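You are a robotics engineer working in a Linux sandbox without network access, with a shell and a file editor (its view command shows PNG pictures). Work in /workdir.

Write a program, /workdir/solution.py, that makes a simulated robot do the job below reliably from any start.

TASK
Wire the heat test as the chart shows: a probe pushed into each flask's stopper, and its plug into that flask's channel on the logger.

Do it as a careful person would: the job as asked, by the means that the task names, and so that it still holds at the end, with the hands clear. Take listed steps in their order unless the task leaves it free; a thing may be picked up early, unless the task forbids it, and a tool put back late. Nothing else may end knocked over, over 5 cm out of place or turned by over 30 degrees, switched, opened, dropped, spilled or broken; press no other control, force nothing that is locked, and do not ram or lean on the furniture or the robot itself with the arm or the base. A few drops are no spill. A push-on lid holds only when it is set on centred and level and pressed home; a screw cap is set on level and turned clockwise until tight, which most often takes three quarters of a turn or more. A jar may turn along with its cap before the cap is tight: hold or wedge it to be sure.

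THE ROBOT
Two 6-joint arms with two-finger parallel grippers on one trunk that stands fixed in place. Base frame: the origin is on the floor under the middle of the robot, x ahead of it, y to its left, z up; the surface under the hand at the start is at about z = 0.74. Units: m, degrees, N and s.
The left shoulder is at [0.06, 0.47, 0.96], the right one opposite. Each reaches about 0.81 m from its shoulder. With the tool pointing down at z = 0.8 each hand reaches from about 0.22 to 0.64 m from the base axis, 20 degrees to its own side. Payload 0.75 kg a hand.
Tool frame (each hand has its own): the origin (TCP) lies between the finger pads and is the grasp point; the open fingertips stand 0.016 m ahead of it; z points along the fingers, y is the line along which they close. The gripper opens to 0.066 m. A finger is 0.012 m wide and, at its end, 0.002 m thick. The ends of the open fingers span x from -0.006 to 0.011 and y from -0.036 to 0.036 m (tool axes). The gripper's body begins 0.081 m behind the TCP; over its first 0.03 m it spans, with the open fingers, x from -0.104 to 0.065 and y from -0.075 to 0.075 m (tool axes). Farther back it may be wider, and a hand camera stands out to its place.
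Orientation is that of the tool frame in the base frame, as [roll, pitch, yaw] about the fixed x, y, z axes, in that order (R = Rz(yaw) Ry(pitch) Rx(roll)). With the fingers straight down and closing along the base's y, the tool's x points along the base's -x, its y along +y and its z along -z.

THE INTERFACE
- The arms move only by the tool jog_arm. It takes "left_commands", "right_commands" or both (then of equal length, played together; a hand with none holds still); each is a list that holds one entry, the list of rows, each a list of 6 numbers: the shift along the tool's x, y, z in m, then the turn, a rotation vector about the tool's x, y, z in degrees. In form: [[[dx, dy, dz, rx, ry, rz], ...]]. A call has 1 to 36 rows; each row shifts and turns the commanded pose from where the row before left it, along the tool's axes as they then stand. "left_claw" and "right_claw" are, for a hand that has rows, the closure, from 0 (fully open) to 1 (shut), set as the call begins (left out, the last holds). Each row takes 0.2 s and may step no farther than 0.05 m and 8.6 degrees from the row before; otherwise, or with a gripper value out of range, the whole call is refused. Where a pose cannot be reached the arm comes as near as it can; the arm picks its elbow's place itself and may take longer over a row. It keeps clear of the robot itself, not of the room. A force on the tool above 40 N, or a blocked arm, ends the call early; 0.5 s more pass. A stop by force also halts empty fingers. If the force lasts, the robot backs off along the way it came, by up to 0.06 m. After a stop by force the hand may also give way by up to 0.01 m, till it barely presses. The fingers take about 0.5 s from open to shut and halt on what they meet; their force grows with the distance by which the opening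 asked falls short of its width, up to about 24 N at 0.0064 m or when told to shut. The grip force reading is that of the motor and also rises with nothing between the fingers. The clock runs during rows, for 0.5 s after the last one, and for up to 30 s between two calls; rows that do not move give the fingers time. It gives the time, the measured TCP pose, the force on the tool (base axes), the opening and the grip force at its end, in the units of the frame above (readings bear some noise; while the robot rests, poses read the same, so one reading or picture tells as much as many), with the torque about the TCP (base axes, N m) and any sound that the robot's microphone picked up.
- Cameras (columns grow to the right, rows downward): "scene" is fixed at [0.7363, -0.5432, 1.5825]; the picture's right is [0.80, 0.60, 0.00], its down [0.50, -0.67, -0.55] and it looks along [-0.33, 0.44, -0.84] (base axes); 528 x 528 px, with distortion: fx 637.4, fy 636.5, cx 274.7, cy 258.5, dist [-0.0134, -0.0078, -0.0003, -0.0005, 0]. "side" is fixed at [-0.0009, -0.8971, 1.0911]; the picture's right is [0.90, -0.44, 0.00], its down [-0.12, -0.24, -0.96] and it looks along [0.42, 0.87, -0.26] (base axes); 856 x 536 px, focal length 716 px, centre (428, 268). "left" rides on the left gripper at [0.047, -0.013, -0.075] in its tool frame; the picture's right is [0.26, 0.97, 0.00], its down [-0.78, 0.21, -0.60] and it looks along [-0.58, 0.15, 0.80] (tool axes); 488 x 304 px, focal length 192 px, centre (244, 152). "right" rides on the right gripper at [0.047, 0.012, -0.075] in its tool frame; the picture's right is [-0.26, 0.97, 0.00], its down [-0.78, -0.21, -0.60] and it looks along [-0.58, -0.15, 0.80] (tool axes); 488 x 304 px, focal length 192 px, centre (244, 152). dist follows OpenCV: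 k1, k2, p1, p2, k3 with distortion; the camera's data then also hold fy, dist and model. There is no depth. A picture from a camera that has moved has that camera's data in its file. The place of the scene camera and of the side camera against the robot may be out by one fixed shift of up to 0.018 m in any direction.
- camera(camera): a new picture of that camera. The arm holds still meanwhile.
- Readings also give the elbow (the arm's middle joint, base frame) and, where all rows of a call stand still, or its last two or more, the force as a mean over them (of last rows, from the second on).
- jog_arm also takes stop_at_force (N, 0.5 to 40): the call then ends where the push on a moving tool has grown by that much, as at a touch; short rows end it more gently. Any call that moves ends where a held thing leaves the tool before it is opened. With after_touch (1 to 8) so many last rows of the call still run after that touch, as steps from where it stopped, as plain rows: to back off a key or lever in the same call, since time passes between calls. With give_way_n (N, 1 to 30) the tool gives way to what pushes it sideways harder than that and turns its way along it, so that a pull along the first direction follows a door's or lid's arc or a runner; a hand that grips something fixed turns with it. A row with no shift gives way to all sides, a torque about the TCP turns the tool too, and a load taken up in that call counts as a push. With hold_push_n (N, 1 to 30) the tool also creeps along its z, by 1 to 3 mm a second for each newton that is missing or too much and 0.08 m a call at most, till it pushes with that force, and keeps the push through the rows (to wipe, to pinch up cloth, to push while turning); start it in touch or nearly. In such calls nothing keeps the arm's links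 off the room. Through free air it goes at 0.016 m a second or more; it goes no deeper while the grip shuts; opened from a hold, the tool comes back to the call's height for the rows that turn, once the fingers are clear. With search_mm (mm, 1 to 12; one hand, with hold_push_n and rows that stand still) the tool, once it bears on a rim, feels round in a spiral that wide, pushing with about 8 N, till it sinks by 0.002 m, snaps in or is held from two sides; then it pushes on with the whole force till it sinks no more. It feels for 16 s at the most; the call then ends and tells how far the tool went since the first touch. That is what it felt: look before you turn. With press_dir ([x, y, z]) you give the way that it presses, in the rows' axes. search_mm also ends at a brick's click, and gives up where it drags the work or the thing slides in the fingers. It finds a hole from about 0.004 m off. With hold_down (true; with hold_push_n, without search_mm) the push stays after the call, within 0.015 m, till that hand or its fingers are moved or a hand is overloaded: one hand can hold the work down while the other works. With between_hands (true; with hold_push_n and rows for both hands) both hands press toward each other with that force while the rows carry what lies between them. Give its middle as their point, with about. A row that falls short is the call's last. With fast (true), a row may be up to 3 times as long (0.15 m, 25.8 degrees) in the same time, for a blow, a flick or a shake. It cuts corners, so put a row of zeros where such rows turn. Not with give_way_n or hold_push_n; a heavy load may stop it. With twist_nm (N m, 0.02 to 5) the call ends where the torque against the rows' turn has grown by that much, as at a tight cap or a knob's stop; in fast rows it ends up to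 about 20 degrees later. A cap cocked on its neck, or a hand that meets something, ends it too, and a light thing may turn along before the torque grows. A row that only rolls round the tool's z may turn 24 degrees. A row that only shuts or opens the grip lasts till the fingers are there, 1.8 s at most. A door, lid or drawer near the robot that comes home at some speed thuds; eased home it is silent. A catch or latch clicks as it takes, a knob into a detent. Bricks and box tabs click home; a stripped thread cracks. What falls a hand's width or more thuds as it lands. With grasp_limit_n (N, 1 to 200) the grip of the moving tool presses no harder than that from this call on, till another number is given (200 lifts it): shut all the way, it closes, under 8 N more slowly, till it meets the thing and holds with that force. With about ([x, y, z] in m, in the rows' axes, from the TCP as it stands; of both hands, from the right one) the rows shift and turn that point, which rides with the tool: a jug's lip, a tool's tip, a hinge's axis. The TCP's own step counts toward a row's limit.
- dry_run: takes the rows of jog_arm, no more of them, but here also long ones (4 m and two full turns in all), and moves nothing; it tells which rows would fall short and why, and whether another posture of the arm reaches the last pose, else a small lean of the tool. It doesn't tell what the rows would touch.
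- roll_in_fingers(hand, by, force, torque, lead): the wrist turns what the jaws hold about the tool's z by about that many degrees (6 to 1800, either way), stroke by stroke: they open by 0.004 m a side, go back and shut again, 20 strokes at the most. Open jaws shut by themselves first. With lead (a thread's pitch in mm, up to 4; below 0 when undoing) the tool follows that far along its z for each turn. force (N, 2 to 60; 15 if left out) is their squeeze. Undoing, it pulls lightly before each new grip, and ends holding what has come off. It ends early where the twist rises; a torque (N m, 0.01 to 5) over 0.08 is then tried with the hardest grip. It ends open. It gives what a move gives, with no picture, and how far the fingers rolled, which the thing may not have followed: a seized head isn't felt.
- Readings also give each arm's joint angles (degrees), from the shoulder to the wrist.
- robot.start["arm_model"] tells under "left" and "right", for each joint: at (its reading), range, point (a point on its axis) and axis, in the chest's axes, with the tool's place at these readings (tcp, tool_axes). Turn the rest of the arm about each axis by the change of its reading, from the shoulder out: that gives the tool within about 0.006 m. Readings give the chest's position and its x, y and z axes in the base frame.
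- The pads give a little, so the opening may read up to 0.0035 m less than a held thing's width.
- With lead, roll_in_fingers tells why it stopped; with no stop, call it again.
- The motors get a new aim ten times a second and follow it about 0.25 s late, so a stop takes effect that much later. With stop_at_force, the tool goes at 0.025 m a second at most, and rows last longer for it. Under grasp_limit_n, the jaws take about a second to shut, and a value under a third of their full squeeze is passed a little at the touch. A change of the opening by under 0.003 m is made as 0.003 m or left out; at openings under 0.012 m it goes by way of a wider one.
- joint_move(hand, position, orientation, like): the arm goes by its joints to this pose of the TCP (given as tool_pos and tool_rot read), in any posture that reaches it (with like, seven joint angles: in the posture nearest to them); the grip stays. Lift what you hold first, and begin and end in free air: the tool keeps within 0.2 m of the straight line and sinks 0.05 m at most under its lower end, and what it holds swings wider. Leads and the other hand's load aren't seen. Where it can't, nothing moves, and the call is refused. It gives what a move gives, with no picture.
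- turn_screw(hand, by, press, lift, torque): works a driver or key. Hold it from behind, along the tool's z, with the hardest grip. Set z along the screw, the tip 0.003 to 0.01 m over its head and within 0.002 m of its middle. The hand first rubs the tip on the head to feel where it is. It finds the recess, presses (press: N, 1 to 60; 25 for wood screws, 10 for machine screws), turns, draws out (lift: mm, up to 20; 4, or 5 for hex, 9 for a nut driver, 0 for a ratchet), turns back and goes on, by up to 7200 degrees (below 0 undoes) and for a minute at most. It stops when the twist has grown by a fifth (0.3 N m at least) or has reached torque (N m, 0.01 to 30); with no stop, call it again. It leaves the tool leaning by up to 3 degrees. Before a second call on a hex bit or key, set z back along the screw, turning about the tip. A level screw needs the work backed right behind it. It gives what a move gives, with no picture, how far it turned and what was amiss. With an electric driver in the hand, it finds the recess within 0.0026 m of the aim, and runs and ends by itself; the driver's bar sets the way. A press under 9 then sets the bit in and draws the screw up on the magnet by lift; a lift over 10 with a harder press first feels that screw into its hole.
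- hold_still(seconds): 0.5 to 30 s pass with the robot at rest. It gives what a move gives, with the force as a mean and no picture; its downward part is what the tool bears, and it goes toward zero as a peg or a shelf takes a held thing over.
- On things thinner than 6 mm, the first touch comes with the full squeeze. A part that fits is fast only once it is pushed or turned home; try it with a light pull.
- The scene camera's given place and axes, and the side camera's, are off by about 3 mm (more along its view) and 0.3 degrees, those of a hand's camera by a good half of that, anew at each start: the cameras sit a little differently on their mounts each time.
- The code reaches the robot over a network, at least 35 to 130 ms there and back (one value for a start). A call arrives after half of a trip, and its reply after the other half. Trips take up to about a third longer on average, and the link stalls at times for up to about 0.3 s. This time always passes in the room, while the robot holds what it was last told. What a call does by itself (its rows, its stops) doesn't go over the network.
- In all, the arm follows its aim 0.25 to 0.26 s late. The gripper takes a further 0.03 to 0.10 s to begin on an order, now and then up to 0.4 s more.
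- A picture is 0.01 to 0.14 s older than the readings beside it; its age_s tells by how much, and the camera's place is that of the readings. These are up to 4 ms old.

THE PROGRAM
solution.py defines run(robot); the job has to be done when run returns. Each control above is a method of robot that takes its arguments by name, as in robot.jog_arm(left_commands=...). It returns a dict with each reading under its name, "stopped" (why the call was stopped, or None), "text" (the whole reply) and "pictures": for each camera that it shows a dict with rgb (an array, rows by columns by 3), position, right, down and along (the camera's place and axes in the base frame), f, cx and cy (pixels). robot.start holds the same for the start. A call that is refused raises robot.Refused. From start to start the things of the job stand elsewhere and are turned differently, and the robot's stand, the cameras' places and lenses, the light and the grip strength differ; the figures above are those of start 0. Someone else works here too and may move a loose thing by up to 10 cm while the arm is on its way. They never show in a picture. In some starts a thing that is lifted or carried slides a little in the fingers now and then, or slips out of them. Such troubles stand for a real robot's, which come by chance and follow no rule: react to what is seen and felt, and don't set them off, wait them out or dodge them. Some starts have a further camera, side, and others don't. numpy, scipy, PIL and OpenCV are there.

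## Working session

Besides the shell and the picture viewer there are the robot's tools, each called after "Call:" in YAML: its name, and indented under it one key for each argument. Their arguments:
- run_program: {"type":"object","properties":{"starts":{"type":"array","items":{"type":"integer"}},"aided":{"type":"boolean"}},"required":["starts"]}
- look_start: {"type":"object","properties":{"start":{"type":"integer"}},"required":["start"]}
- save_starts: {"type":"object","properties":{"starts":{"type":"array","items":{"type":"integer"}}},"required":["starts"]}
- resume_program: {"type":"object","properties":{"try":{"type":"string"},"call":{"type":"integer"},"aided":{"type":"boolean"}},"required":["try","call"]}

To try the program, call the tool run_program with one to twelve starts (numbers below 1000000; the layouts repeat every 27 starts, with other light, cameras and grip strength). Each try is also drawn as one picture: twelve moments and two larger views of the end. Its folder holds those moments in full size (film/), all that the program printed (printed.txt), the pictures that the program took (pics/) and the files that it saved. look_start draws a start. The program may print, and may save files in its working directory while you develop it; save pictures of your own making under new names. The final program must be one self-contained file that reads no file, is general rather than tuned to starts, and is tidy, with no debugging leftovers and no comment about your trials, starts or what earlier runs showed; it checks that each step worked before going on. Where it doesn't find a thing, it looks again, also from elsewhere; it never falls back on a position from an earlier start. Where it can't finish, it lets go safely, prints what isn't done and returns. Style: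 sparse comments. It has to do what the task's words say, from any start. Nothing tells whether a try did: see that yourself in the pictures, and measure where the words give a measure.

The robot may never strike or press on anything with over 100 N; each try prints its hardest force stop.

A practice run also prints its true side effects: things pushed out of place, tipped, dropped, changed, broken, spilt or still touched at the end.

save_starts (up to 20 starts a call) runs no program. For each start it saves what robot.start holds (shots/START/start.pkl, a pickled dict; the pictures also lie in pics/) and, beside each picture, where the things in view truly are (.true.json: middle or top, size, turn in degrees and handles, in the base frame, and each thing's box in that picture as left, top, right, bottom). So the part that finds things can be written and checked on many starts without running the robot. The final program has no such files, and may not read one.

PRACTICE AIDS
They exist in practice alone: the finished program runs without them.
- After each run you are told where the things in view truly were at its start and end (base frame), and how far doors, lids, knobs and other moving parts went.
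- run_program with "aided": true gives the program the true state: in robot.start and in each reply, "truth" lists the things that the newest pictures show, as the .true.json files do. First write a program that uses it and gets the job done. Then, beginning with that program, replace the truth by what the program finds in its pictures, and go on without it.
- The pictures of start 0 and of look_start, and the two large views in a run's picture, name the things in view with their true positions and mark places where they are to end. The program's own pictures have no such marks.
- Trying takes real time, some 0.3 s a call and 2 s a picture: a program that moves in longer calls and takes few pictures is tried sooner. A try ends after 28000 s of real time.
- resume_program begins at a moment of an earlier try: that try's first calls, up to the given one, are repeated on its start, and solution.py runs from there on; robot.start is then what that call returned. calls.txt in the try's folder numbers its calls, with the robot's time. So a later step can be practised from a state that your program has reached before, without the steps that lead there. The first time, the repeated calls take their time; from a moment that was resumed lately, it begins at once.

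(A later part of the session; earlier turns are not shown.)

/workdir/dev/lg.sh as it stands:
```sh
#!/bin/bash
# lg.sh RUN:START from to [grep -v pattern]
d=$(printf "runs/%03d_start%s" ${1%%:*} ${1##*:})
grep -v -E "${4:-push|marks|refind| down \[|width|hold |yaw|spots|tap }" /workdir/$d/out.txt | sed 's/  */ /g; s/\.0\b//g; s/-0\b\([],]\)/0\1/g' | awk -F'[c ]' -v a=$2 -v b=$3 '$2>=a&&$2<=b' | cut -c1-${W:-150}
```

Call:
run_program:
  starts: [209,236,178,160,154,153]

```text
start 209: the program ran to its end; ended at 1055 s after 921 calls; force stops 0; side effects: none; picture: runs/042_start209/film.png
truly, at the start (base frame, m): probe lead middle [0.311, -0.024, 0.743]; temperature probe middle [0.304, 0.32, 0.747], turned 1.0 degrees; logger plug middle [0.312, -0.347, 0.747], turned -179.0 degrees; probe lead middle [0.364, -0.131, 0.743]; temperature probe middle [0.36, 0.201, 0.747], turned 0.0 degrees; logger plug middle [0.364, -0.442, 0.747], turned -180.0 degrees; probe lead middle [0.395, -0.019, 0.743]; temperature probe middle [0.375, 0.324, 0.747], turned 3.0 degrees; logger plug middle [0.41, -0.342, 0.747], turned -177.0 degrees; probe lead middle [0.516, -0.186, 0.743]; temperature probe middle [0.532, 0.146, 0.747], turned -3.0 degrees; logger plug middle [0.497, -0.496, 0.747], turned 177.0 degrees; probe lead middle [0.499, -0.076, 0.743]; temperature probe middle [0.506, 0.268, 0.747], turned -2.0 degrees; logger plug middle [0.486, -0.399, 0.747], turned 178.0 degrees; test flask middle [0.595, 0.052, 0.839], turned -90.0 degrees
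truly, at the end (base frame, m): probe lead middle [0.574, -0.097, 0.881]; temperature probe middle [0.595, 0.117, 0.931], turned 21.0 degrees; logger plug middle [0.579, -0.336, 0.804], turned 134.0 degrees; probe lead middle [0.57, -0.09, 0.855]; temperature probe middle [0.595, -0.015, 0.931], turned -10.0 degrees; logger plug middle [0.579, -0.26, 0.804], turned -146.0 degrees; probe lead middle [0.58, 0.029, 0.896]; temperature probe middle [0.595, 0.25, 0.931], turned 18.0 degrees; logger plug middle [0.578, -0.222, 0.804], turned -141.0 degrees; probe lead middle [0.576, 0.043, 0.842]; temperature probe middle [0.595, 0.184, 0.931], turned -1.0 degrees; logger plug middle [0.578, -0.146, 0.804], turned 155.0 degrees; probe lead middle [0.571, -0.015, 0.85]; temperature probe middle [0.595, 0.052, 0.931], turned 2.0 degrees; logger plug middle [0.578, -0.184, 0.804], turned 159.0 degrees; flask cup middle [0.44, 0.485, 0.76], turned -90.0 degrees
[c921 p145] All leads are wired as the chart shows.

start 236: the program ran to its end; ended at 1182 s after 985 calls; force stops 0; side effects: none; picture: runs/042_start236/film.png
truly, at the start (base frame, m): probe lead middle [0.311, -0.024, 0.743]; temperature probe middle [0.304, 0.32, 0.747], turned 1.0 degrees; logger plug middle [0.312, -0.347, 0.747], turned -179.0 degrees; probe lead middle [0.364, -0.131, 0.743]; temperature probe middle [0.36, 0.201, 0.747], turned 0.0 degrees; logger plug middle [0.364, -0.442, 0.747], turned -180.0 degrees; probe lead middle [0.395, -0.019, 0.743]; temperature probe middle [0.375, 0.324, 0.747], turned 3.0 degrees; logger plug middle [0.41, -0.342, 0.747], turned -177.0 degrees; probe lead middle [0.516, -0.186, 0.743]; temperature probe middle [0.532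, 0.146, 0.747], turned -3.0 degrees; logger plug middle [0.497, -0.496, 0.747], turned 177.0 degrees; probe lead middle [0.499, -0.076, 0.743]; temperature probe middle [0.506, 0.268, 0.747], turned -2.0 degrees; logger plug middle [0.486, -0.399, 0.747], turned 178.0 degrees; temperature logger middle [0.611, -0.241, 0.765], turned -90.0 degrees
truly, at the end (base frame, m): probe lead middle [0.575, -0.096, 0.882]; temperature probe middle [0.595, 0.118, 0.931], turned 20.0 degrees; logger plug middle [0.579, -0.336, 0.804], turned 134.0 degrees; probe lead middle [0.571, -0.09, 0.855]; temperature probe middle [0.595, -0.014, 0.931], turned -9.0 degrees; logger plug middle [0.578, -0.26, 0.804], turned -146.0 degrees; probe lead middle [0.572, 0.032, 0.883]; temperature probe middle [0.595, 0.249, 0.931], turned 20.0 degrees; logger plug middle [0.578, -0.222, 0.804], turned -142.0 degrees; probe lead middle [0.574, 0.039, 0.855]; temperature probe middle [0.595, 0.184, 0.932], turned -11.0 degrees; logger plug middle [0.578, -0.146, 0.804], turned 155.0 degrees; probe lead middle [0.575, -0.017, 0.854]; temperature probe middle [0.595, 0.052, 0.931], turned -6.0 degrees; logger plug middle [0.578, -0.184, 0.804], turned 159.0 degrees; flask cup middle [0.44, 0.485, 0.76], turned -90.0 degrees
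[c56 p26] Looking again: the chart was not clearly legible.
[c985 p173] All leads are wired as the chart shows.

start 178: the program ran to its end; ended at 1019 s after 817 calls; force stops 0; side effects: none; picture: runs/042_start178/film.png
truly, at the start (base frame, m): probe lead middle [0.261, 0.021, 0.743]; temperature probe middle [0.262, 0.365, 0.747], turned -1.0 degrees; logger plug middle [0.255, -0.302, 0.747], turned 179.0 degrees; probe lead middle [0.315, 0.069, 0.743]; temperature probe middle [0.309, 0.401, 0.747], turned 1.0 degrees; logger plug middle [0.318, -0.242, 0.747], turned -179.0 degrees; probe lead middle [0.358, 0.092, 0.743]; temperature probe middle [0.357, 0.436, 0.747], turned 0.0 degrees; logger plug middle [0.357, -0.231, 0.747], turned 180.0 degrees; probe lead middle [0.401, 0.075, 0.743]; temperature probe middle [0.395, 0.407, 0.747], turned 1.0 degrees; logger plug middle [0.402, -0.236, 0.747], turned -179.0 degrees; probe lead middle [0.46, -0.015, 0.743]; temperature probe middle [0.467, 0.329, 0.747], turned -2.0 degrees; logger plug middle [0.446, -0.338, 0.747], turned 178.0 degrees; test flask middle [0.545, 0.202, 0.839], turned -90.0 degrees
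truly, at the end (base frame, m): probe lead middle [0.51, 0.072, 0.88]; temperature probe middle [0.545, 0.268, 0.931], turned 19.0 degrees; logger plug middle [0.514, -0.155, 0.804], turned 158.0 degrees; probe lead middle [0.526, 0.087, 0.867]; temperature probe middle [0.545, 0.136, 0.931], turned 22.0 degrees; logger plug middle [0.507, -0.079, 0.804], turned 169.0 degrees; probe lead middle [0.522, 0.196, 0.888]; temperature probe middle [0.545, 0.4, 0.931], turned 39.0 degrees; logger plug middle [0.503, -0.041, 0.804], turned 169.0 degrees; probe lead middle [0.525, 0.163, 0.855]; temperature probe middle [0.545, 0.202, 0.931], turned 14.0 degrees; logger plug middle [0.499, -0.004, 0.804], turned 173.0 degrees; probe lead middle [0.528, 0.219, 0.84]; temperature probe middle [0.545, 0.334, 0.931], turned -9.0 degrees; logger plug middle [0.495, 0.034, 0.804], turned 178.0 degrees; test flask middle [0.545, 0.4, 0.839], turned -90.0 degrees
[c817 p140] All leads are wired as the chart shows.

start 160: the program ran to its end; ended at 1142 s after 943 calls; force stops 0; side effects: none; picture: runs/042_start160/film.png
truly, at the start (base frame, m): probe lead middle [0.265, 0.126, 0.743]; temperature probe middle [0.267, 0.47, 0.747], turned -1.0 degrees; logger plug middle [0.259, -0.197, 0.747], turned 179.0 degrees; probe lead middle [0.286, 0.029, 0.743]; temperature probe middle [0.309, 0.36, 0.747], turned -4.0 degrees; logger plug middle [0.262, -0.281, 0.747], turned 176.0 degrees; probe lead middle [0.348, 0.09, 0.743]; temperature probe middle [0.35, 0.434, 0.747], turned -1.0 degrees; logger plug middle [0.343, -0.233, 0.747], turned 179.0 degrees; probe lead middle [0.443, 0.168, 0.743]; temperature probe middle [0.491, 0.496, 0.747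], turned -8.0 degrees; logger plug middle [0.395, -0.14, 0.747], turned 171.0 degrees; probe lead middle [0.457, 0.016, 0.743]; temperature probe middle [0.482, 0.36, 0.747], turned -6.0 degrees; logger plug middle [0.427, -0.305, 0.747], turned 175.0 degrees; test flask middle [0.545, 0.268, 0.839], turned -90.0 degrees
truly, at the end (base frame, m): probe lead middle [0.503, 0.075, 0.876]; temperature probe middle [0.545, 0.268, 0.931], turned 27.0 degrees; logger plug middle [0.486, -0.15, 0.804], turned 158.0 degrees; probe lead middle [0.504, 0.083, 0.86]; temperature probe middle [0.546, 0.136, 0.931], turned 21.0 degrees; logger plug middle [0.489, -0.074, 0.804], turned 158.0 degrees; probe lead middle [0.511, 0.2, 0.876]; temperature probe middle [0.545, 0.4, 0.931], turned 42.0 degrees; logger plug middle [0.491, -0.036, 0.804], turned 168.0 degrees; probe lead middle [0.528, 0.16, 0.852]; temperature probe middle [0.545, 0.202, 0.931], turned 22.0 degrees; logger plug middle [0.493, 0.002, 0.804], turned 174.0 degrees; probe lead middle [0.517, 0.218, 0.841]; temperature probe middle [0.545, 0.334, 0.931], turned 37.0 degrees; logger plug middle [0.494, 0.04, 0.804], turned -178.0 degrees; test flask middle [0.545, 0.4, 0.839], turned -90.0 degrees
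[c943 p146] All leads are wired as the chart shows.

start 154: the program ran to its end; ended at 1272 s after 1011 calls; force stops 0; side effects: none; picture: runs/042_start154/film.png
truly, at the start (base frame, m): probe lead middle [0.227, 0.009, 0.743]; temperature probe middle [0.227, 0.353, 0.747], turned 0.0 degrees; logger plug middle [0.222, -0.314, 0.747], turned 180.0 degrees; probe lead middle [0.269, 0.042, 0.743]; temperature probe middle [0.267, 0.374, 0.747], turned 0.0 degrees; logger plug middle [0.267, -0.269, 0.747], turned 180.0 degrees; probe lead middle [0.311, 0.017, 0.743]; temperature probe middle [0.311, 0.361, 0.747], turned 0.0 degrees; logger plug middle [0.309, -0.306, 0.747], turned 180.0 degrees; probe lead middle [0.349, 0.042, 0.743]; temperature probe middle [0.347, 0.374, 0.747], turned 0.0 degrees; logger plug middle [0.347, -0.269, 0.747], turned 180.0 degrees; probe lead middle [0.388, -0.04, 0.743]; temperature probe middle [0.416, 0.303, 0.747], turned -5.0 degrees; logger plug middle [0.356, -0.362, 0.747], turned 175.0 degrees; test flask middle [0.495, 0.152, 0.839], turned -90.0 degrees
truly, at the end (base frame, m): probe lead middle [0.467, 0.012, 0.874]; temperature probe middle [0.495, 0.218, 0.931], turned 9.0 degrees; logger plug middle [0.481, -0.224, 0.804], turned 150.0 degrees; probe lead middle [0.475, 0.029, 0.868]; temperature probe middle [0.495, 0.086, 0.931], turned 23.0 degrees; logger plug middle [0.47, -0.149, 0.804], turned 166.0 degrees; probe lead middle [0.475, 0.136, 0.882]; temperature probe middle [0.496, 0.35, 0.931], turned 27.0 degrees; logger plug middle [0.465, -0.112, 0.804], turned 164.0 degrees; probe lead middle [0.482, 0.1, 0.858]; temperature probe middle [0.495, 0.152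, 0.931], turned 16.0 degrees; logger plug middle [0.459, -0.074, 0.804], turned 170.0 degrees; probe lead middle [0.477, 0.158, 0.837]; temperature probe middle [0.495, 0.284, 0.931], turned 2.0 degrees; logger plug middle [0.454, -0.036, 0.804], turned 161.0 degrees; test flask middle [0.496, 0.35, 0.839], turned -90.0 degrees
[c934 p157] Trying again with the probe for socket 6: a probe did not find its opening.
[c1011 p166] All leads are wired as the chart shows.

start 153: the program ran to its end; ended at 1094 s after 896 calls; force stops 0; side effects: none; picture: runs/042_start153/film.png
truly, at the start (base frame, m): probe lead middle [0.209, 0.091, 0.743]; temperature probe middle [0.211, 0.435, 0.747], turned -1.0 degrees; logger plug middle [0.202, -0.232, 0.747], turned 179.0 degrees; probe lead middle [0.295, -0.045, 0.743]; temperature probe middle [0.266, 0.286, 0.747], turned 5.0 degrees; logger plug middle [0.318, -0.355, 0.747], turned -175.0 degrees; probe lead middle [0.431, -0.037, 0.742]; temperature probe middle [0.426, 0.307, 0.747], turned 1.0 degrees; logger plug middle [0.433, -0.36, 0.747], turned -179.0 degrees; probe lead middle [0.345, 0.052, 0.743]; temperature probe middle [0.342, 0.384, 0.747], turned 0.0 degrees; logger plug middle [0.343, -0.259, 0.747], turned -180.0 degrees; probe lead middle [0.387, 0.032, 0.743]; temperature probe middle [0.38, 0.376, 0.747], turned 1.0 degrees; logger plug middle [0.387, -0.291, 0.747], turned -179.0 degrees; temperature logger middle [0.488, -0.107, 0.765], turned -88.0 degrees
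truly, at the end (base frame, m): probe lead middle [0.459, 0.023, 0.876]; temperature probe middle [0.495, 0.217, 0.931], turned 65.0 degrees; logger plug middle [0.459, -0.204, 0.804], turned 158.0 degrees; probe lead middle [0.458, 0.03, 0.861]; temperature probe middle [0.495, 0.086, 0.931], turned 20.0 degrees; logger plug middle [0.456, -0.128, 0.804], turned 169.0 degrees; probe lead middle [0.477, 0.159, 0.836]; temperature probe middle [0.495, 0.284, 0.931], turned 86.0 degrees; logger plug middle [0.453, -0.015, 0.804], turned 169.0 degrees; probe lead middle [0.477, 0.143, 0.903]; temperature probe middle [0.495, 0.35, 0.931], turned 36.0 degrees; logger plug middle [0.455, -0.09, 0.804], turned 168.0 degrees; probe lead middle [0.49, 0.108, 0.846]; temperature probe middle [0.495, 0.152, 0.931], turned -1.0 degrees; logger plug middle [0.454, -0.052, 0.804], turned -147.0 degrees; test flask middle [0.495, 0.35, 0.839], turned -90.0 degrees
[c896 p150] All leads are wired as the chart shows.
```

```bash
cd /workdir; for s in 209 236 178 160 154 153; do echo == $s; grep -A6 -E "== grasp.* -?(15|20|21|28|35)\. +-?[0-9]+\.\]" runs/042_start$s/out.txt | grep -E "grasp|down|width" | sed 's/  */ /g' | cut -c1-100; grep "chart \[" runs/042_start$s/out.txt; done; W=150 dev/lg.sh 42:154 830 990 "push|carry|pin |refind|chamfer|down|width|logger 0|scan|plans|hold \[|tap" | head -60; cat src/d_read.py
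```

```text
== 209
[c82 p34] == grasp probe 4 [0.5367 0.0965] [0.08 1. ] [ 0. 28. 0.]
[c99 p36] down [-1.2 -0.6 1.4] [-6. 4.6 9.3]
[c100 p36] width 0.0129
[c261 p61] == grasp probe 3 [0.5121 0.2156] [0.06 1. ] [40. 15. 0.]
[c273 p63] down [-0.1 0.7 -0.7] [-5.6 6.8 3.1]
[c274 p63] width 0.0136
[c56 p26] chart [0.94 0.9  0.93 0.96 0.98] 0.22 0.36
== 236
[c132 p58] == grasp probe 4 [0.5378 0.0941] [0.09 1. ] [ 0. 28. 0.]
[c146 p60] down [-0.1 -2.3 2.4] [-4.1 3.7 1.1]
[c147 p60] width 0.0129
[c308 p86] == grasp probe 3 [0.5131 0.2145] [0.04 1. ] [43. 15. -6.]
[c317 p88] down [ 0.8 0.2 -0.7] [-3.5 2.2 -1.4]
[c318 p88] width 0.0137
[c56 p26] chart [0.89 0.57 0.96 0.88 0.94] 0.01 0.25
[c106 p50] chart [0.95 0.94 0.9  0.9  0.96] 0.26 0.25
== 178
[c80 p34] == grasp probe 4 [0.4629 0.277 ] [0.05 1. ] [43. 21. -6.]
[c91 p36] down [-0.2 0.4 -0.9] [ 0.8 -1.7 2.4]
[c92 p36] width 0.0129
[c56 p26] chart [0.92 0.96 0.98 0.95 0.97] 0.23 0.37
== 160
[c81 p35] == grasp probe 4 [0.4766 0.3097] [0.08 1. ] [20. 28. 0.]
[c95 p37] down [ 2.6 -2.1 4.7] [-2.9 0.6 6.5]
[c96 p37] width 0.0126
[c56 p26] chart [0.95 0.98 0.97 0.96 0.97] 0.27 0.34
== 154
[c81 p35] == grasp probe 4 [0.4167 0.2504] [0.1 1. ] [43. 15. -6.]
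[c90 p37] down [ 0.5 -0.2 0.1] [ 0.2 -2.3 0.1]
[c91 p37] width 0.0137
[c683 p126] == grasp plug 4 [ 0.2183 -0.317 ] [-0.02 -1. ] [20. 20. 0.]
[c694 p128] down [0.6 0.8 0.6] [ 2.6 2.8 11.2]
[c695 p128] width 0.0135
[c720 p133] == grasp probe 0 [0.2325 0.3122] [-0.02 1. ] [ 43. -21. 6.]
[c732 p135] down [ 0.4 -0.1 1.2] [ 0.7 -1.8 8.5]
[c733 p135] width 0.0127
[c56 p26] chart [0.99 0.98 0.98 0.99 0.99] 0.18 0.35
== 153
[c696 p124] == grasp plug 4 [ 0.2052 -0.2311] [ 0.01 -1. ] [20. 28. 0.]
[c708 p126] down [1.2 1.1 0.8] [3.4 4.3 5.4]
[c709 p126] width 0.0133
[c739 p133] == grasp probe 1 [0.2149 0.3053] [-0.14 0.99] [ 20. -20. 0.]
[c749 p135] down [-0.3 0.3 0.5] [-0.5 2.7 8.7]
[c750 p135] width 0.0129
[c56 p26] chart [0.98 0.98 0.99 0.97 0.99] 0.14 0.35
[c833 p145] aim [-3.3 1. 0. ] at [-1.6 0.8 -0.6]
[c844 p145] aim [-3.5 -0. 0. ] at [-2.8 0.3 -0.7]
[c853 p145] aim [-0.5 0.3 0. ] at [ 0. -0.3 -0.4]
[c864 p145] aim [-2. 2.3 0. ] at [-0. 2.5 -1.5]
[c873 p148] marks [[-36.5, 0.5], [2.25, 0.5], [45.25, 2.5]] 1.4
[c873 p148] tip moved 2.5 False True
[c873 p148] spots [[-1.8, -4.6], [-0.8, -0.4], [-0.2, -2.4]]
[c889 p151] marks [[-36.5, 0.5], [2.25, 0.5], [46.75, 2.75]] 1.1
[c889 p151] tip moved 2.5 False True
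[c889 p151] spots [[1.1, -4.3], [-0.6, -0.4], [0.1, -2.6]]
[c906 p154] marks [[-36.5, 0.5], [2.5, 0.5], [42.25, 2.25]] 1.4
[c906 p154] tip moved 2.6 False True
[c906 p154] spots [[3, -3.4], [-0.5, -0.3], [-0.3, -3.4]]
[c923 p157] marks [[-36.25, 0], [2.25, 0], [36, -2]] 1.5
[c923 p157] tip moved 2.1 False True
[c923 p157] spots [[-0.6, -3.8], [-0.6, -0.5], [-0.3, -2.8]]
[c934 p157] Trying again with the probe for socket 6: a probe did not find its opening.
[c934 p157] lay probe 0 [0.32 0.26] [0. 1.] 0.52
[c948 p158] == grasp probe 0 [0.3141 0.2643] [-0.41 0.91] [43. 0. 0.]
[c960 p161] marks [[-36.25, 1], [2.75, 1], [51.5, -0.5]] 6.3
[c960 p161] yaw 0 slack [29.] gap [0.0134]
[c968 p164] marks [[-36.75, 0], [2, 0], [50, 0]] 7.5
[c968 p164] tip moved 0.8 True True
[c968 p164] spots [[-0.7, -0.3], [-0.6, -0.4], [-0.2, -0.5]]
[c980 p165] mouth [ 2. -0.6 -0.6] shift 0
[c988 p165] aim [-2.3 0.5 0. ] at [-1.9 0.4 -8.7]


def find_chart(points, logger):
    """Foot and normal of the leaning card behind the logger, from triangulated features."""
    local = apply(inverse(logger), points)
    points = points[(abs(local - [0.22, 0, 0.11]) < [0.18, 0.35, 0.14]).all(1)]
    if len(points) < 40:
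        raise Trouble('the chart was not found')
    picks = points[np.random.default_rng(0).integers(len(points), size=(2000, 3))]
    normals = unit(np.cross(picks[:, 1] - picks[:, 0], picks[:, 2] - picks[:, 0]) + 1e-12)
    normals *= -np.sign(normals[:, :1])
    on = abs(points @ normals.T - (picks[:, 0] * normals).sum(1)) < 0.003
    card = points[on[:, (on.sum(0) * (normals[:, 0] < -0.6) * (normals[:, 2] > 0.2)).argmax()]]
    middle = card.mean(0)
    normal = np.linalg.svd(card - middle, full_matrices=False)[2][2]
    normal *= -np.sign(normal[0])
    down = np.cross(unit(np.cross(Z, normal)), normal)
    return middle + down * (logger[2, 3] - LOGGER_HEIGHT - middle[2]) / down[2], normal


def ink_of(rgb, size):
    """0 on the paper, near 1 on print narrower than size."""
    grey = np.nan_to_num(rgb.max(-1))
    paper = ndimage.uniform_filter(ndimage.grey_closing(grey, size), size // 2)
    return np.clip(1 - grey / (paper + 1), 0, 1)


def glyph(ink, blob):
    """A digit's picture, brought to a standard place and size."""
    ink = ndimage.binary_dilation(blob, iterations=2) * ramp(ink / np.percentile(ink[blob], 85), 0.25, 0.9)
    places = np.dstack(np.mgrid[:ink.shape[0], :ink.shape[1]])
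    middle = np.tensordot(ink, places, 2) / ink.sum()
    spread = np.sqrt(np.tensordot(ink, (places - middle) ** 2, 2) / ink.sum())
    grid = np.dstack(np.mgrid[-2.1:2.1:42j, -2.4:2.4:28j]) * spread + middle
    picture = ndimage.map_coordinates(ink, np.moveaxis(grid, -1, 0), order=1)
    return unit((ndimage.gaussian_filter(picture, 1.3) - ndimage.gaussian_filter(picture, 5)).ravel())


def socket_labels(shots, logger, sockets):
    labels = []
    back, right = logger[:3, 0], -logger[:3, 1]
    for socket in sockets:
        ink = ink_of(mosaic(shots, sheet(socket + 0.048 * back - 0.015 * right, -back, right, (0.037, 0.03), 0.0005), 3), 30)
        blobs, count = ndimage.label(ink > 0.5 * ink[12:-12].max())
        if not count:
            raise Trouble("the logger's labels were not legible")
        labels.append(glyph(ink, blobs == 1 + np.bincount(blobs[12:-12].ravel(), minlength=count + 1)[1:].argmax()))
    return np.array(labels)


def chart_columns(shots, room):
    """For each column of the chart, its large digit and the colour of the flask drawn above it."""
    foot, normal = room.chart
    right = unit(np.cross(Z, normal))
    down = np.cross(right, normal)
    rgb = mosaic(shots, sheet(foot - 0.3 * down - 0.4 * right, down, right, (0.3, 0.8), 0.001), 3, room)
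    ink = ink_of(rgb, 24)
    blobs, _ = ndimage.label(ndimage.binary_opening(ink > 0.42, np.ones((2, 2))))
    columns = []
    for k, (rows, cols) in enumerate(ndimage.find_objects(blobs), 1):
        height, width = rows.stop - rows.start, cols.stop - cols.start
        row, col = (rows.start + rows.stop) // 2, (cols.start + cols.stop) // 2
        if not (34 < height < 54 and 10 < width < 36 and 200 < row < 275 and 40 < col < 760):
            continue
        paper = np.median(rgb[row - 70:row - 38, col - 30:col + 30], (0, 1))
        icon = np.median(rgb[row - 145:row - 105, col - 7:col + 8], (0, 1))
        if (blobs[rows, cols] == k).mean() > 0.35 and paper.min() > 0.75 * paper.max() and np.isfinite(icon).all():
            columns.append((row, glyph(ink, blobs == k), icon / paper))
    line = np.median([row for row, _, _ in columns] or 0)
    return [column[1:] for column in columns if abs(column[0] - line) < 10]


def flask_colour(shots, hole):
    colours = []
    for shot in shots:
        facing = unit((shot.origin - hole) * [1, 1, 0])
        points = hole + FLASK_RADIUS * facing - np.linspace(0.04, 0.09, 6)[:, None] * Z
        if facing[0] < -0.55 and 0.07 < length((shot.origin - hole)[:2]) < 0.4 and shot.sees(points).all():
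            colours.append(shot.sample(points))
    if not colours:
        raise Trouble("a flask's colour was not seen")
    return np.median(np.vstack(colours), 0)


def colour_marks(colours):
    colours = np.array(colours) / np.max(colours) + 0.06
    light = np.log(colours.max(1, keepdims=True))
    return np.hstack([colours / colours.sum(1, keepdims=True), 0.15 * (light - light.mean())])


def pair_up(cost):
    """The cheapest column for each row, and how much dearer any other choice would be."""
    rows, columns = linear_sum_assignment(cost)
    others = []
    for i, j in zip(rows, columns):
        barred = cost.copy()
        barred[i, j] = 1e3
        others.append(barred[linear_sum_assignment(barred)].sum())
    return columns, min(others) - cost[rows, columns].sum()


def read_chart(shots, room):
    """Pairs of a socket's index and the index of the flask that belongs to it."""
    columns = chart_columns(shots, room)
    if len(columns) != len(room.holes) or not columns:
        raise Trouble(f'{len(columns)} entries were seen on the chart, and {len(room.holes)} flasks')
    digits, icons = zip(*columns)
    likeness = np.array(digits) @ socket_labels(shots, room.logger_frame(), room.sockets).T
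    sockets, digit_margin = pair_up(1 - likeness)
    flasks, colour_margin = pair_up(length(
        colour_marks(icons)[:, None] - colour_marks([flask_colour(shots, hole) for hole in room.holes])))
    debug('chart', likeness[np.arange(len(sockets)), sockets].round(2), round(digit_margin, 2), round(colour_margin, 2))
    if digit_margin < 0.05 or colour_margin < 0.1:
        raise Trouble('the chart was not clearly legible')
    return sorted(zip(sockets, flasks))
```

View /workdir/runs/041_start86/film.png

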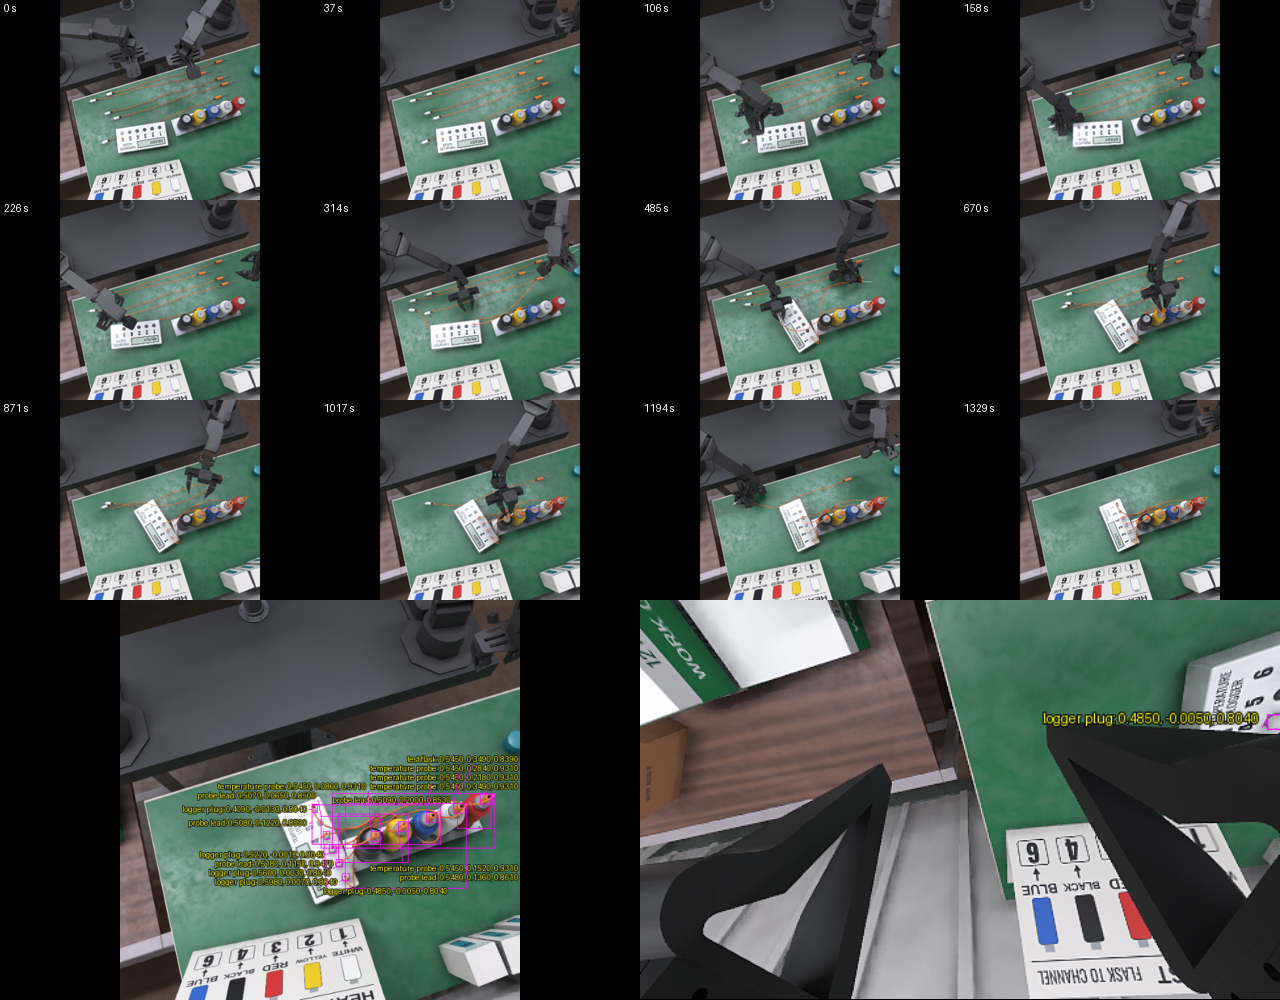

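```bash
cd /workdir; W=170 dev/lg.sh 41:86 56 400 "push|marks|pin |refind| down \[|width|hold \[|yaw|spots|tap |aim|mouth|tip moved|chamfer|over|tilts|calib|socket row|holes|chart" | head -90
```

```text
[c56 p26] [[ 0.2248 0.02 -0.0149 -1.1909 0.4092 0.3419 0.0547 0.0516 -0.0567 -0.902 -0.2563 -1.909 0.0757 -0.1091 -0.0576]
[c56 p26] table 0.7398904261052592 wiring [[0, 1, 2, 3, 5], [3, 1, 4, 0, 2]] [[[0.299, 0.285], [0.261, 0.404], [0.36, 0.369], [0.459, 0.319], [0.399, 0.384]], [[0.355, -0
[c58 p27] scan probe 1 looks; {0: [0, 1], 1: [0, 0], 2: [0, 0], 3: [0, -1], 4: [0, 0]} 5
[c60 p28] logger 0.87 [0. 0.] 0
[c62 p29] scan plug 1 looks; {0: [0, 0], 1: [0, 0], 2: [0, -1], 3: [0, 0], 4: [0, 0]} 5
[c62 p29] plans None 6
[c62 p29] == grasp plug 4 [ 0.4995 -0.3291] [ 0.06 -1. ] [20. 0. 0.]
[c72 p31] lay plug 4 [ 0.4 -0.38] [ 0.26 -0.97] True
[c85 p32] scan plug 1 looks; {0: [0, 0], 1: [-1, 0], 2: [0, 0], 3: [0, -1], 4: [0, 5]} 5
[c85 p32] == grasp plug 4 [ 0.4005 -0.3749] [-0.09 -1. ] [40. 0. 0.]
[c105 p36] scan probe 2 looks; {0: [0, 0], 1: [0, 0], 2: [0, 0], 3: [7, -87], 4: [0, 0]} 5
[c108 p37] scan probe 1 looks; {0: [0, 0], 1: [0, 1], 2: [0, 1], 3: [-2, -27], 4: [0, 1]} 5
[c108 p37] partner {4: 3}
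[c112 p39] scan probe 1 looks; {0: [0, 0], 1: [0, 0], 2: [0, 0], 3: [0, -1], 4: [0, 0]} 5
[c112 p39] plans 44 39
[c112 p39] == grasp probe 3 [0.4636 0.2031] [-0.06 1. ] [43. 21. -6.]
[c115 p40] Trying again with the plug for socket 1: a probe is not where it was.
[c115 p40] lay plug 4 [ 0.32 -0.36] [ 0. -1.] True
[c128 p41] scan probe 1 looks; {0: [1, -1], 1: [1, -2], 2: [0, -1], 3: [25, -8], 4: [0, -1]} 5
[c131 p42] logger 0.82 [-18. -28.] -2
[c133 p43] scan plug 1 looks; {0: [0, 1], 1: [0, 0], 2: [0, 1], 3: [0, 1], 4: [-3, 4]} 5
[c133 p43] plans 17 14
[c133 p43] == grasp plug 1 [ 0.3953 -0.2404] [-0.01 -1. ] [40. 0. 0.]
[c146 p46] scan probe 1 looks; {0: [-1, 1], 1: [0, 1], 2: [0, 1], 3: [-1, 1], 4: [1, -25]} 5
[c146 p46] partner {4: 3, 1: 4}
[c150 p48] scan probe 1 looks; {0: [0, 0], 1: [0, 1], 2: [0, 0], 3: [0, 0], 4: [0, 0]} 5
[c150 p48] plans 4 6
[c150 p48] == grasp probe 4 [0.3996 0.3571] [-0.01 1. ] [43. 0. 0.]
[c160 p50] hold out [0.37 0.42 1. ] 0.03
[c161 p50] carry plug [ 0.43 -0.22 0.83] 0.58 [ 1.4 2.6 -2.1]
[c162 p50] carry plug [ 0.45 -0.17 0.86] 0.54 [ 1.4 1.4 -3.8]
[c163 p50] carry probe [0.41 0.37 0.81] 0.54 [ 0. 0.2 -3.9]
[c164 p50] carry plug [ 0.46 -0.12 0.9 ] 0.49 [ 1.3 2.4 -3.5]
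[c165 p50] carry probe [0.41 0.38 0.86] 0.5 [ 0.5 -0.3 -3.7]
[c166 p50] carry probe [0.4 0.39 0.91] 0.51 [ 2.1 -1.2 -3.2]
[c167 p50] carry probe [0.39 0.41 0.96] 0.53 [ 1.3 -0.5 -2.2]
[c168 p50] carry plug [ 0.46 -0.06 0.94] 0.48 [ 0.5 1.1 -2.9]
[c169 p50] carry probe [0.37 0.43 1. ] 0.5 [ 2.1 -2. -2.5]
[c176 p53] logger 0.62 [-2. 0.] -2
[c176 p53] logger 0.57 [ 6. -2.] -2
[c176 p53] logger 0.39 [-10. 0.] -2
[c212 p55] seat True 1.3
[c269 p63] seat True 1
[c274 p65] scan probe 1 looks; {0: [0, -1], 1: [0, -1], 2: [-1, -1], 3: [0, -1]} 4
[c276 p66] logger 0.78 [ 2. -2.] 0
[c278 p67] scan plug 1 looks; {0: [0, -1], 2: [0, -1], 3: [0, -1], 4: [-4, -1]} 4
[c278 p67] plans 4 6
[c278 p67] == grasp plug 4 [ 0.3122 -0.3574] [-0.38 -0.93] [43. 0. 0.]
[c292 p71] scan probe 1 looks; {0: [0, 0], 1: [0, 0], 2: [0, 0], 3: [-1, 0]} 4
[c299 p74] scan probe 3 looks; {0: [1, 0], 1: [0, 0], 2: [2, 0], 3: [0, -44]} 4
[c302 p75] scan probe 1 looks; {0: [0, 0], 1: [0, 0], 2: [0, 1], 3: [-6, -35]} 4
[c302 p75] plans 67 48
[c302 p75] == grasp probe 3 [0.4814 0.1173] [0.33 0.95] [43. 21. -6.]
[c316 p77] hold out [0.37 0.39 1. ] 0.03
[c317 p77] carry plug [ 0.32 -0.44 0.82] 0.58 [-3.9 -1.8 2.5]
[c318 p77] carry plug [ 0.36 -0.4 0.83] 0.53 [-3.5 -1.6 1.9]
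[c319 p77] carry probe [0.47 0.11 0.8 ] 0.52 [ 3.1 -6. -3.2]
[c320 p77] carry plug [ 0.39 -0.35 0.84] 0.47 [-3.4 -2.4 1.7]
[c321 p77] carry probe [0.46 0.14 0.84] 0.5 [ 5.4 -13.1 -5.2]
[c322 p77] carry plug [ 0.41 -0.31 0.85] 0.45 [-6.2 -5.1 -0.9]
[c323 p77] carry probe [0.46 0.19 0.89] 0.5 [ 5. -9.6 -3.7]
[c324 p77] carry plug [ 0.43 -0.26 0.87] 0.45 [-5.7 -5.1 -2.5]
[c325 p77] carry probe [0.45 0.24 0.92] 0.49 [ 4.9 -9.2 -4.5]
[c326 p77] carry plug [ 0.45 -0.2 0.89] 0.44 [-6.1 -6. -3.6]
[c327 p77] carry probe [0.43 0.28 0.96] 0.49 [ 4.1 -9.7 -4. ]
[c328 p77] carry plug [ 0.45 -0.15 0.91] 0.44 [-6.4 -5.4 -3.2]
[c329 p77] carry probe [0.4 0.34 0.98] 0.49 [ 4.7 -6.5 -1.5]
[c330 p77] carry plug [ 0.46 -0.1 0.94] 0.44 [-3.4 -5.6 -1. ]
[c331 p77] carry probe [0.36 0.39 1. ] 0.5 [ 4.1 -3.7 0.3]
[c338 p80] logger 0.11 [ 6. 16.] -4
[c338 p80] logger 0.12 [-10. 2.] 2
[c338 p80] logger 0.11 [ 48. -42.] 6
[c338 p80] Trying again with the plug for socket 2: the logger has moved.
[c338 p80] lay probe 3 [0.4 0.34] [0.26 0.97] 0.47
[c345 p80] lay plug 4 [ 0.32 -0.28] [ 0. -1.] True
[c357 p81] scan probe 1 looks; {0: [0, 1], 1: [0, 0], 2: [2, 0], 3: [-6, -36]} 4
[c360 p82] logger 0.13 [-66. 20.] 24
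[c362 p83] logger 0.13 [-64. 20.] 26
[c364 p84] logger 0.69 [-36. 102.] -64
[c368 p86] scan plug 2 looks; {0: [-52, 18], 2: [0, 1], 3: [0, -1], 4: [-4, -6]} 4
[c368 p86] plans 8 11
[c368 p86] == grasp plug 2 [ 0.2622 -0.3396] [-0.07 -1. ] [43. 0. 0.]
[c382 p89] scan probe 1 looks; {0: [0, -25], 1: [0, 0], 2: [0, 0], 3: [0, 0]} 4
[c382 p89] partner {4: 3, 1: 4, 2: 0}
[c386 p91] scan probe 1 looks; {0: [0, -1], 1: [0, 0], 2: [0, 0], 3: [1, 0]} 4
[c386 p91] plans 4 6
[c386 p91] == grasp probe 0 [0.2983 0.2591] [0.08 1. ] [43. 0. 0.]
[c395 p93] hold out [0.42 0.48 1. ] 0.03
[c396 p93] carry plug [ 0.3 -0.31 0.81] 0.57 [-2.5 -2.6 1.9]
[c397 p93] carry plug [ 0.34 -0.27 0.81] 0.53 [-2.3 -4. 1.6]
```

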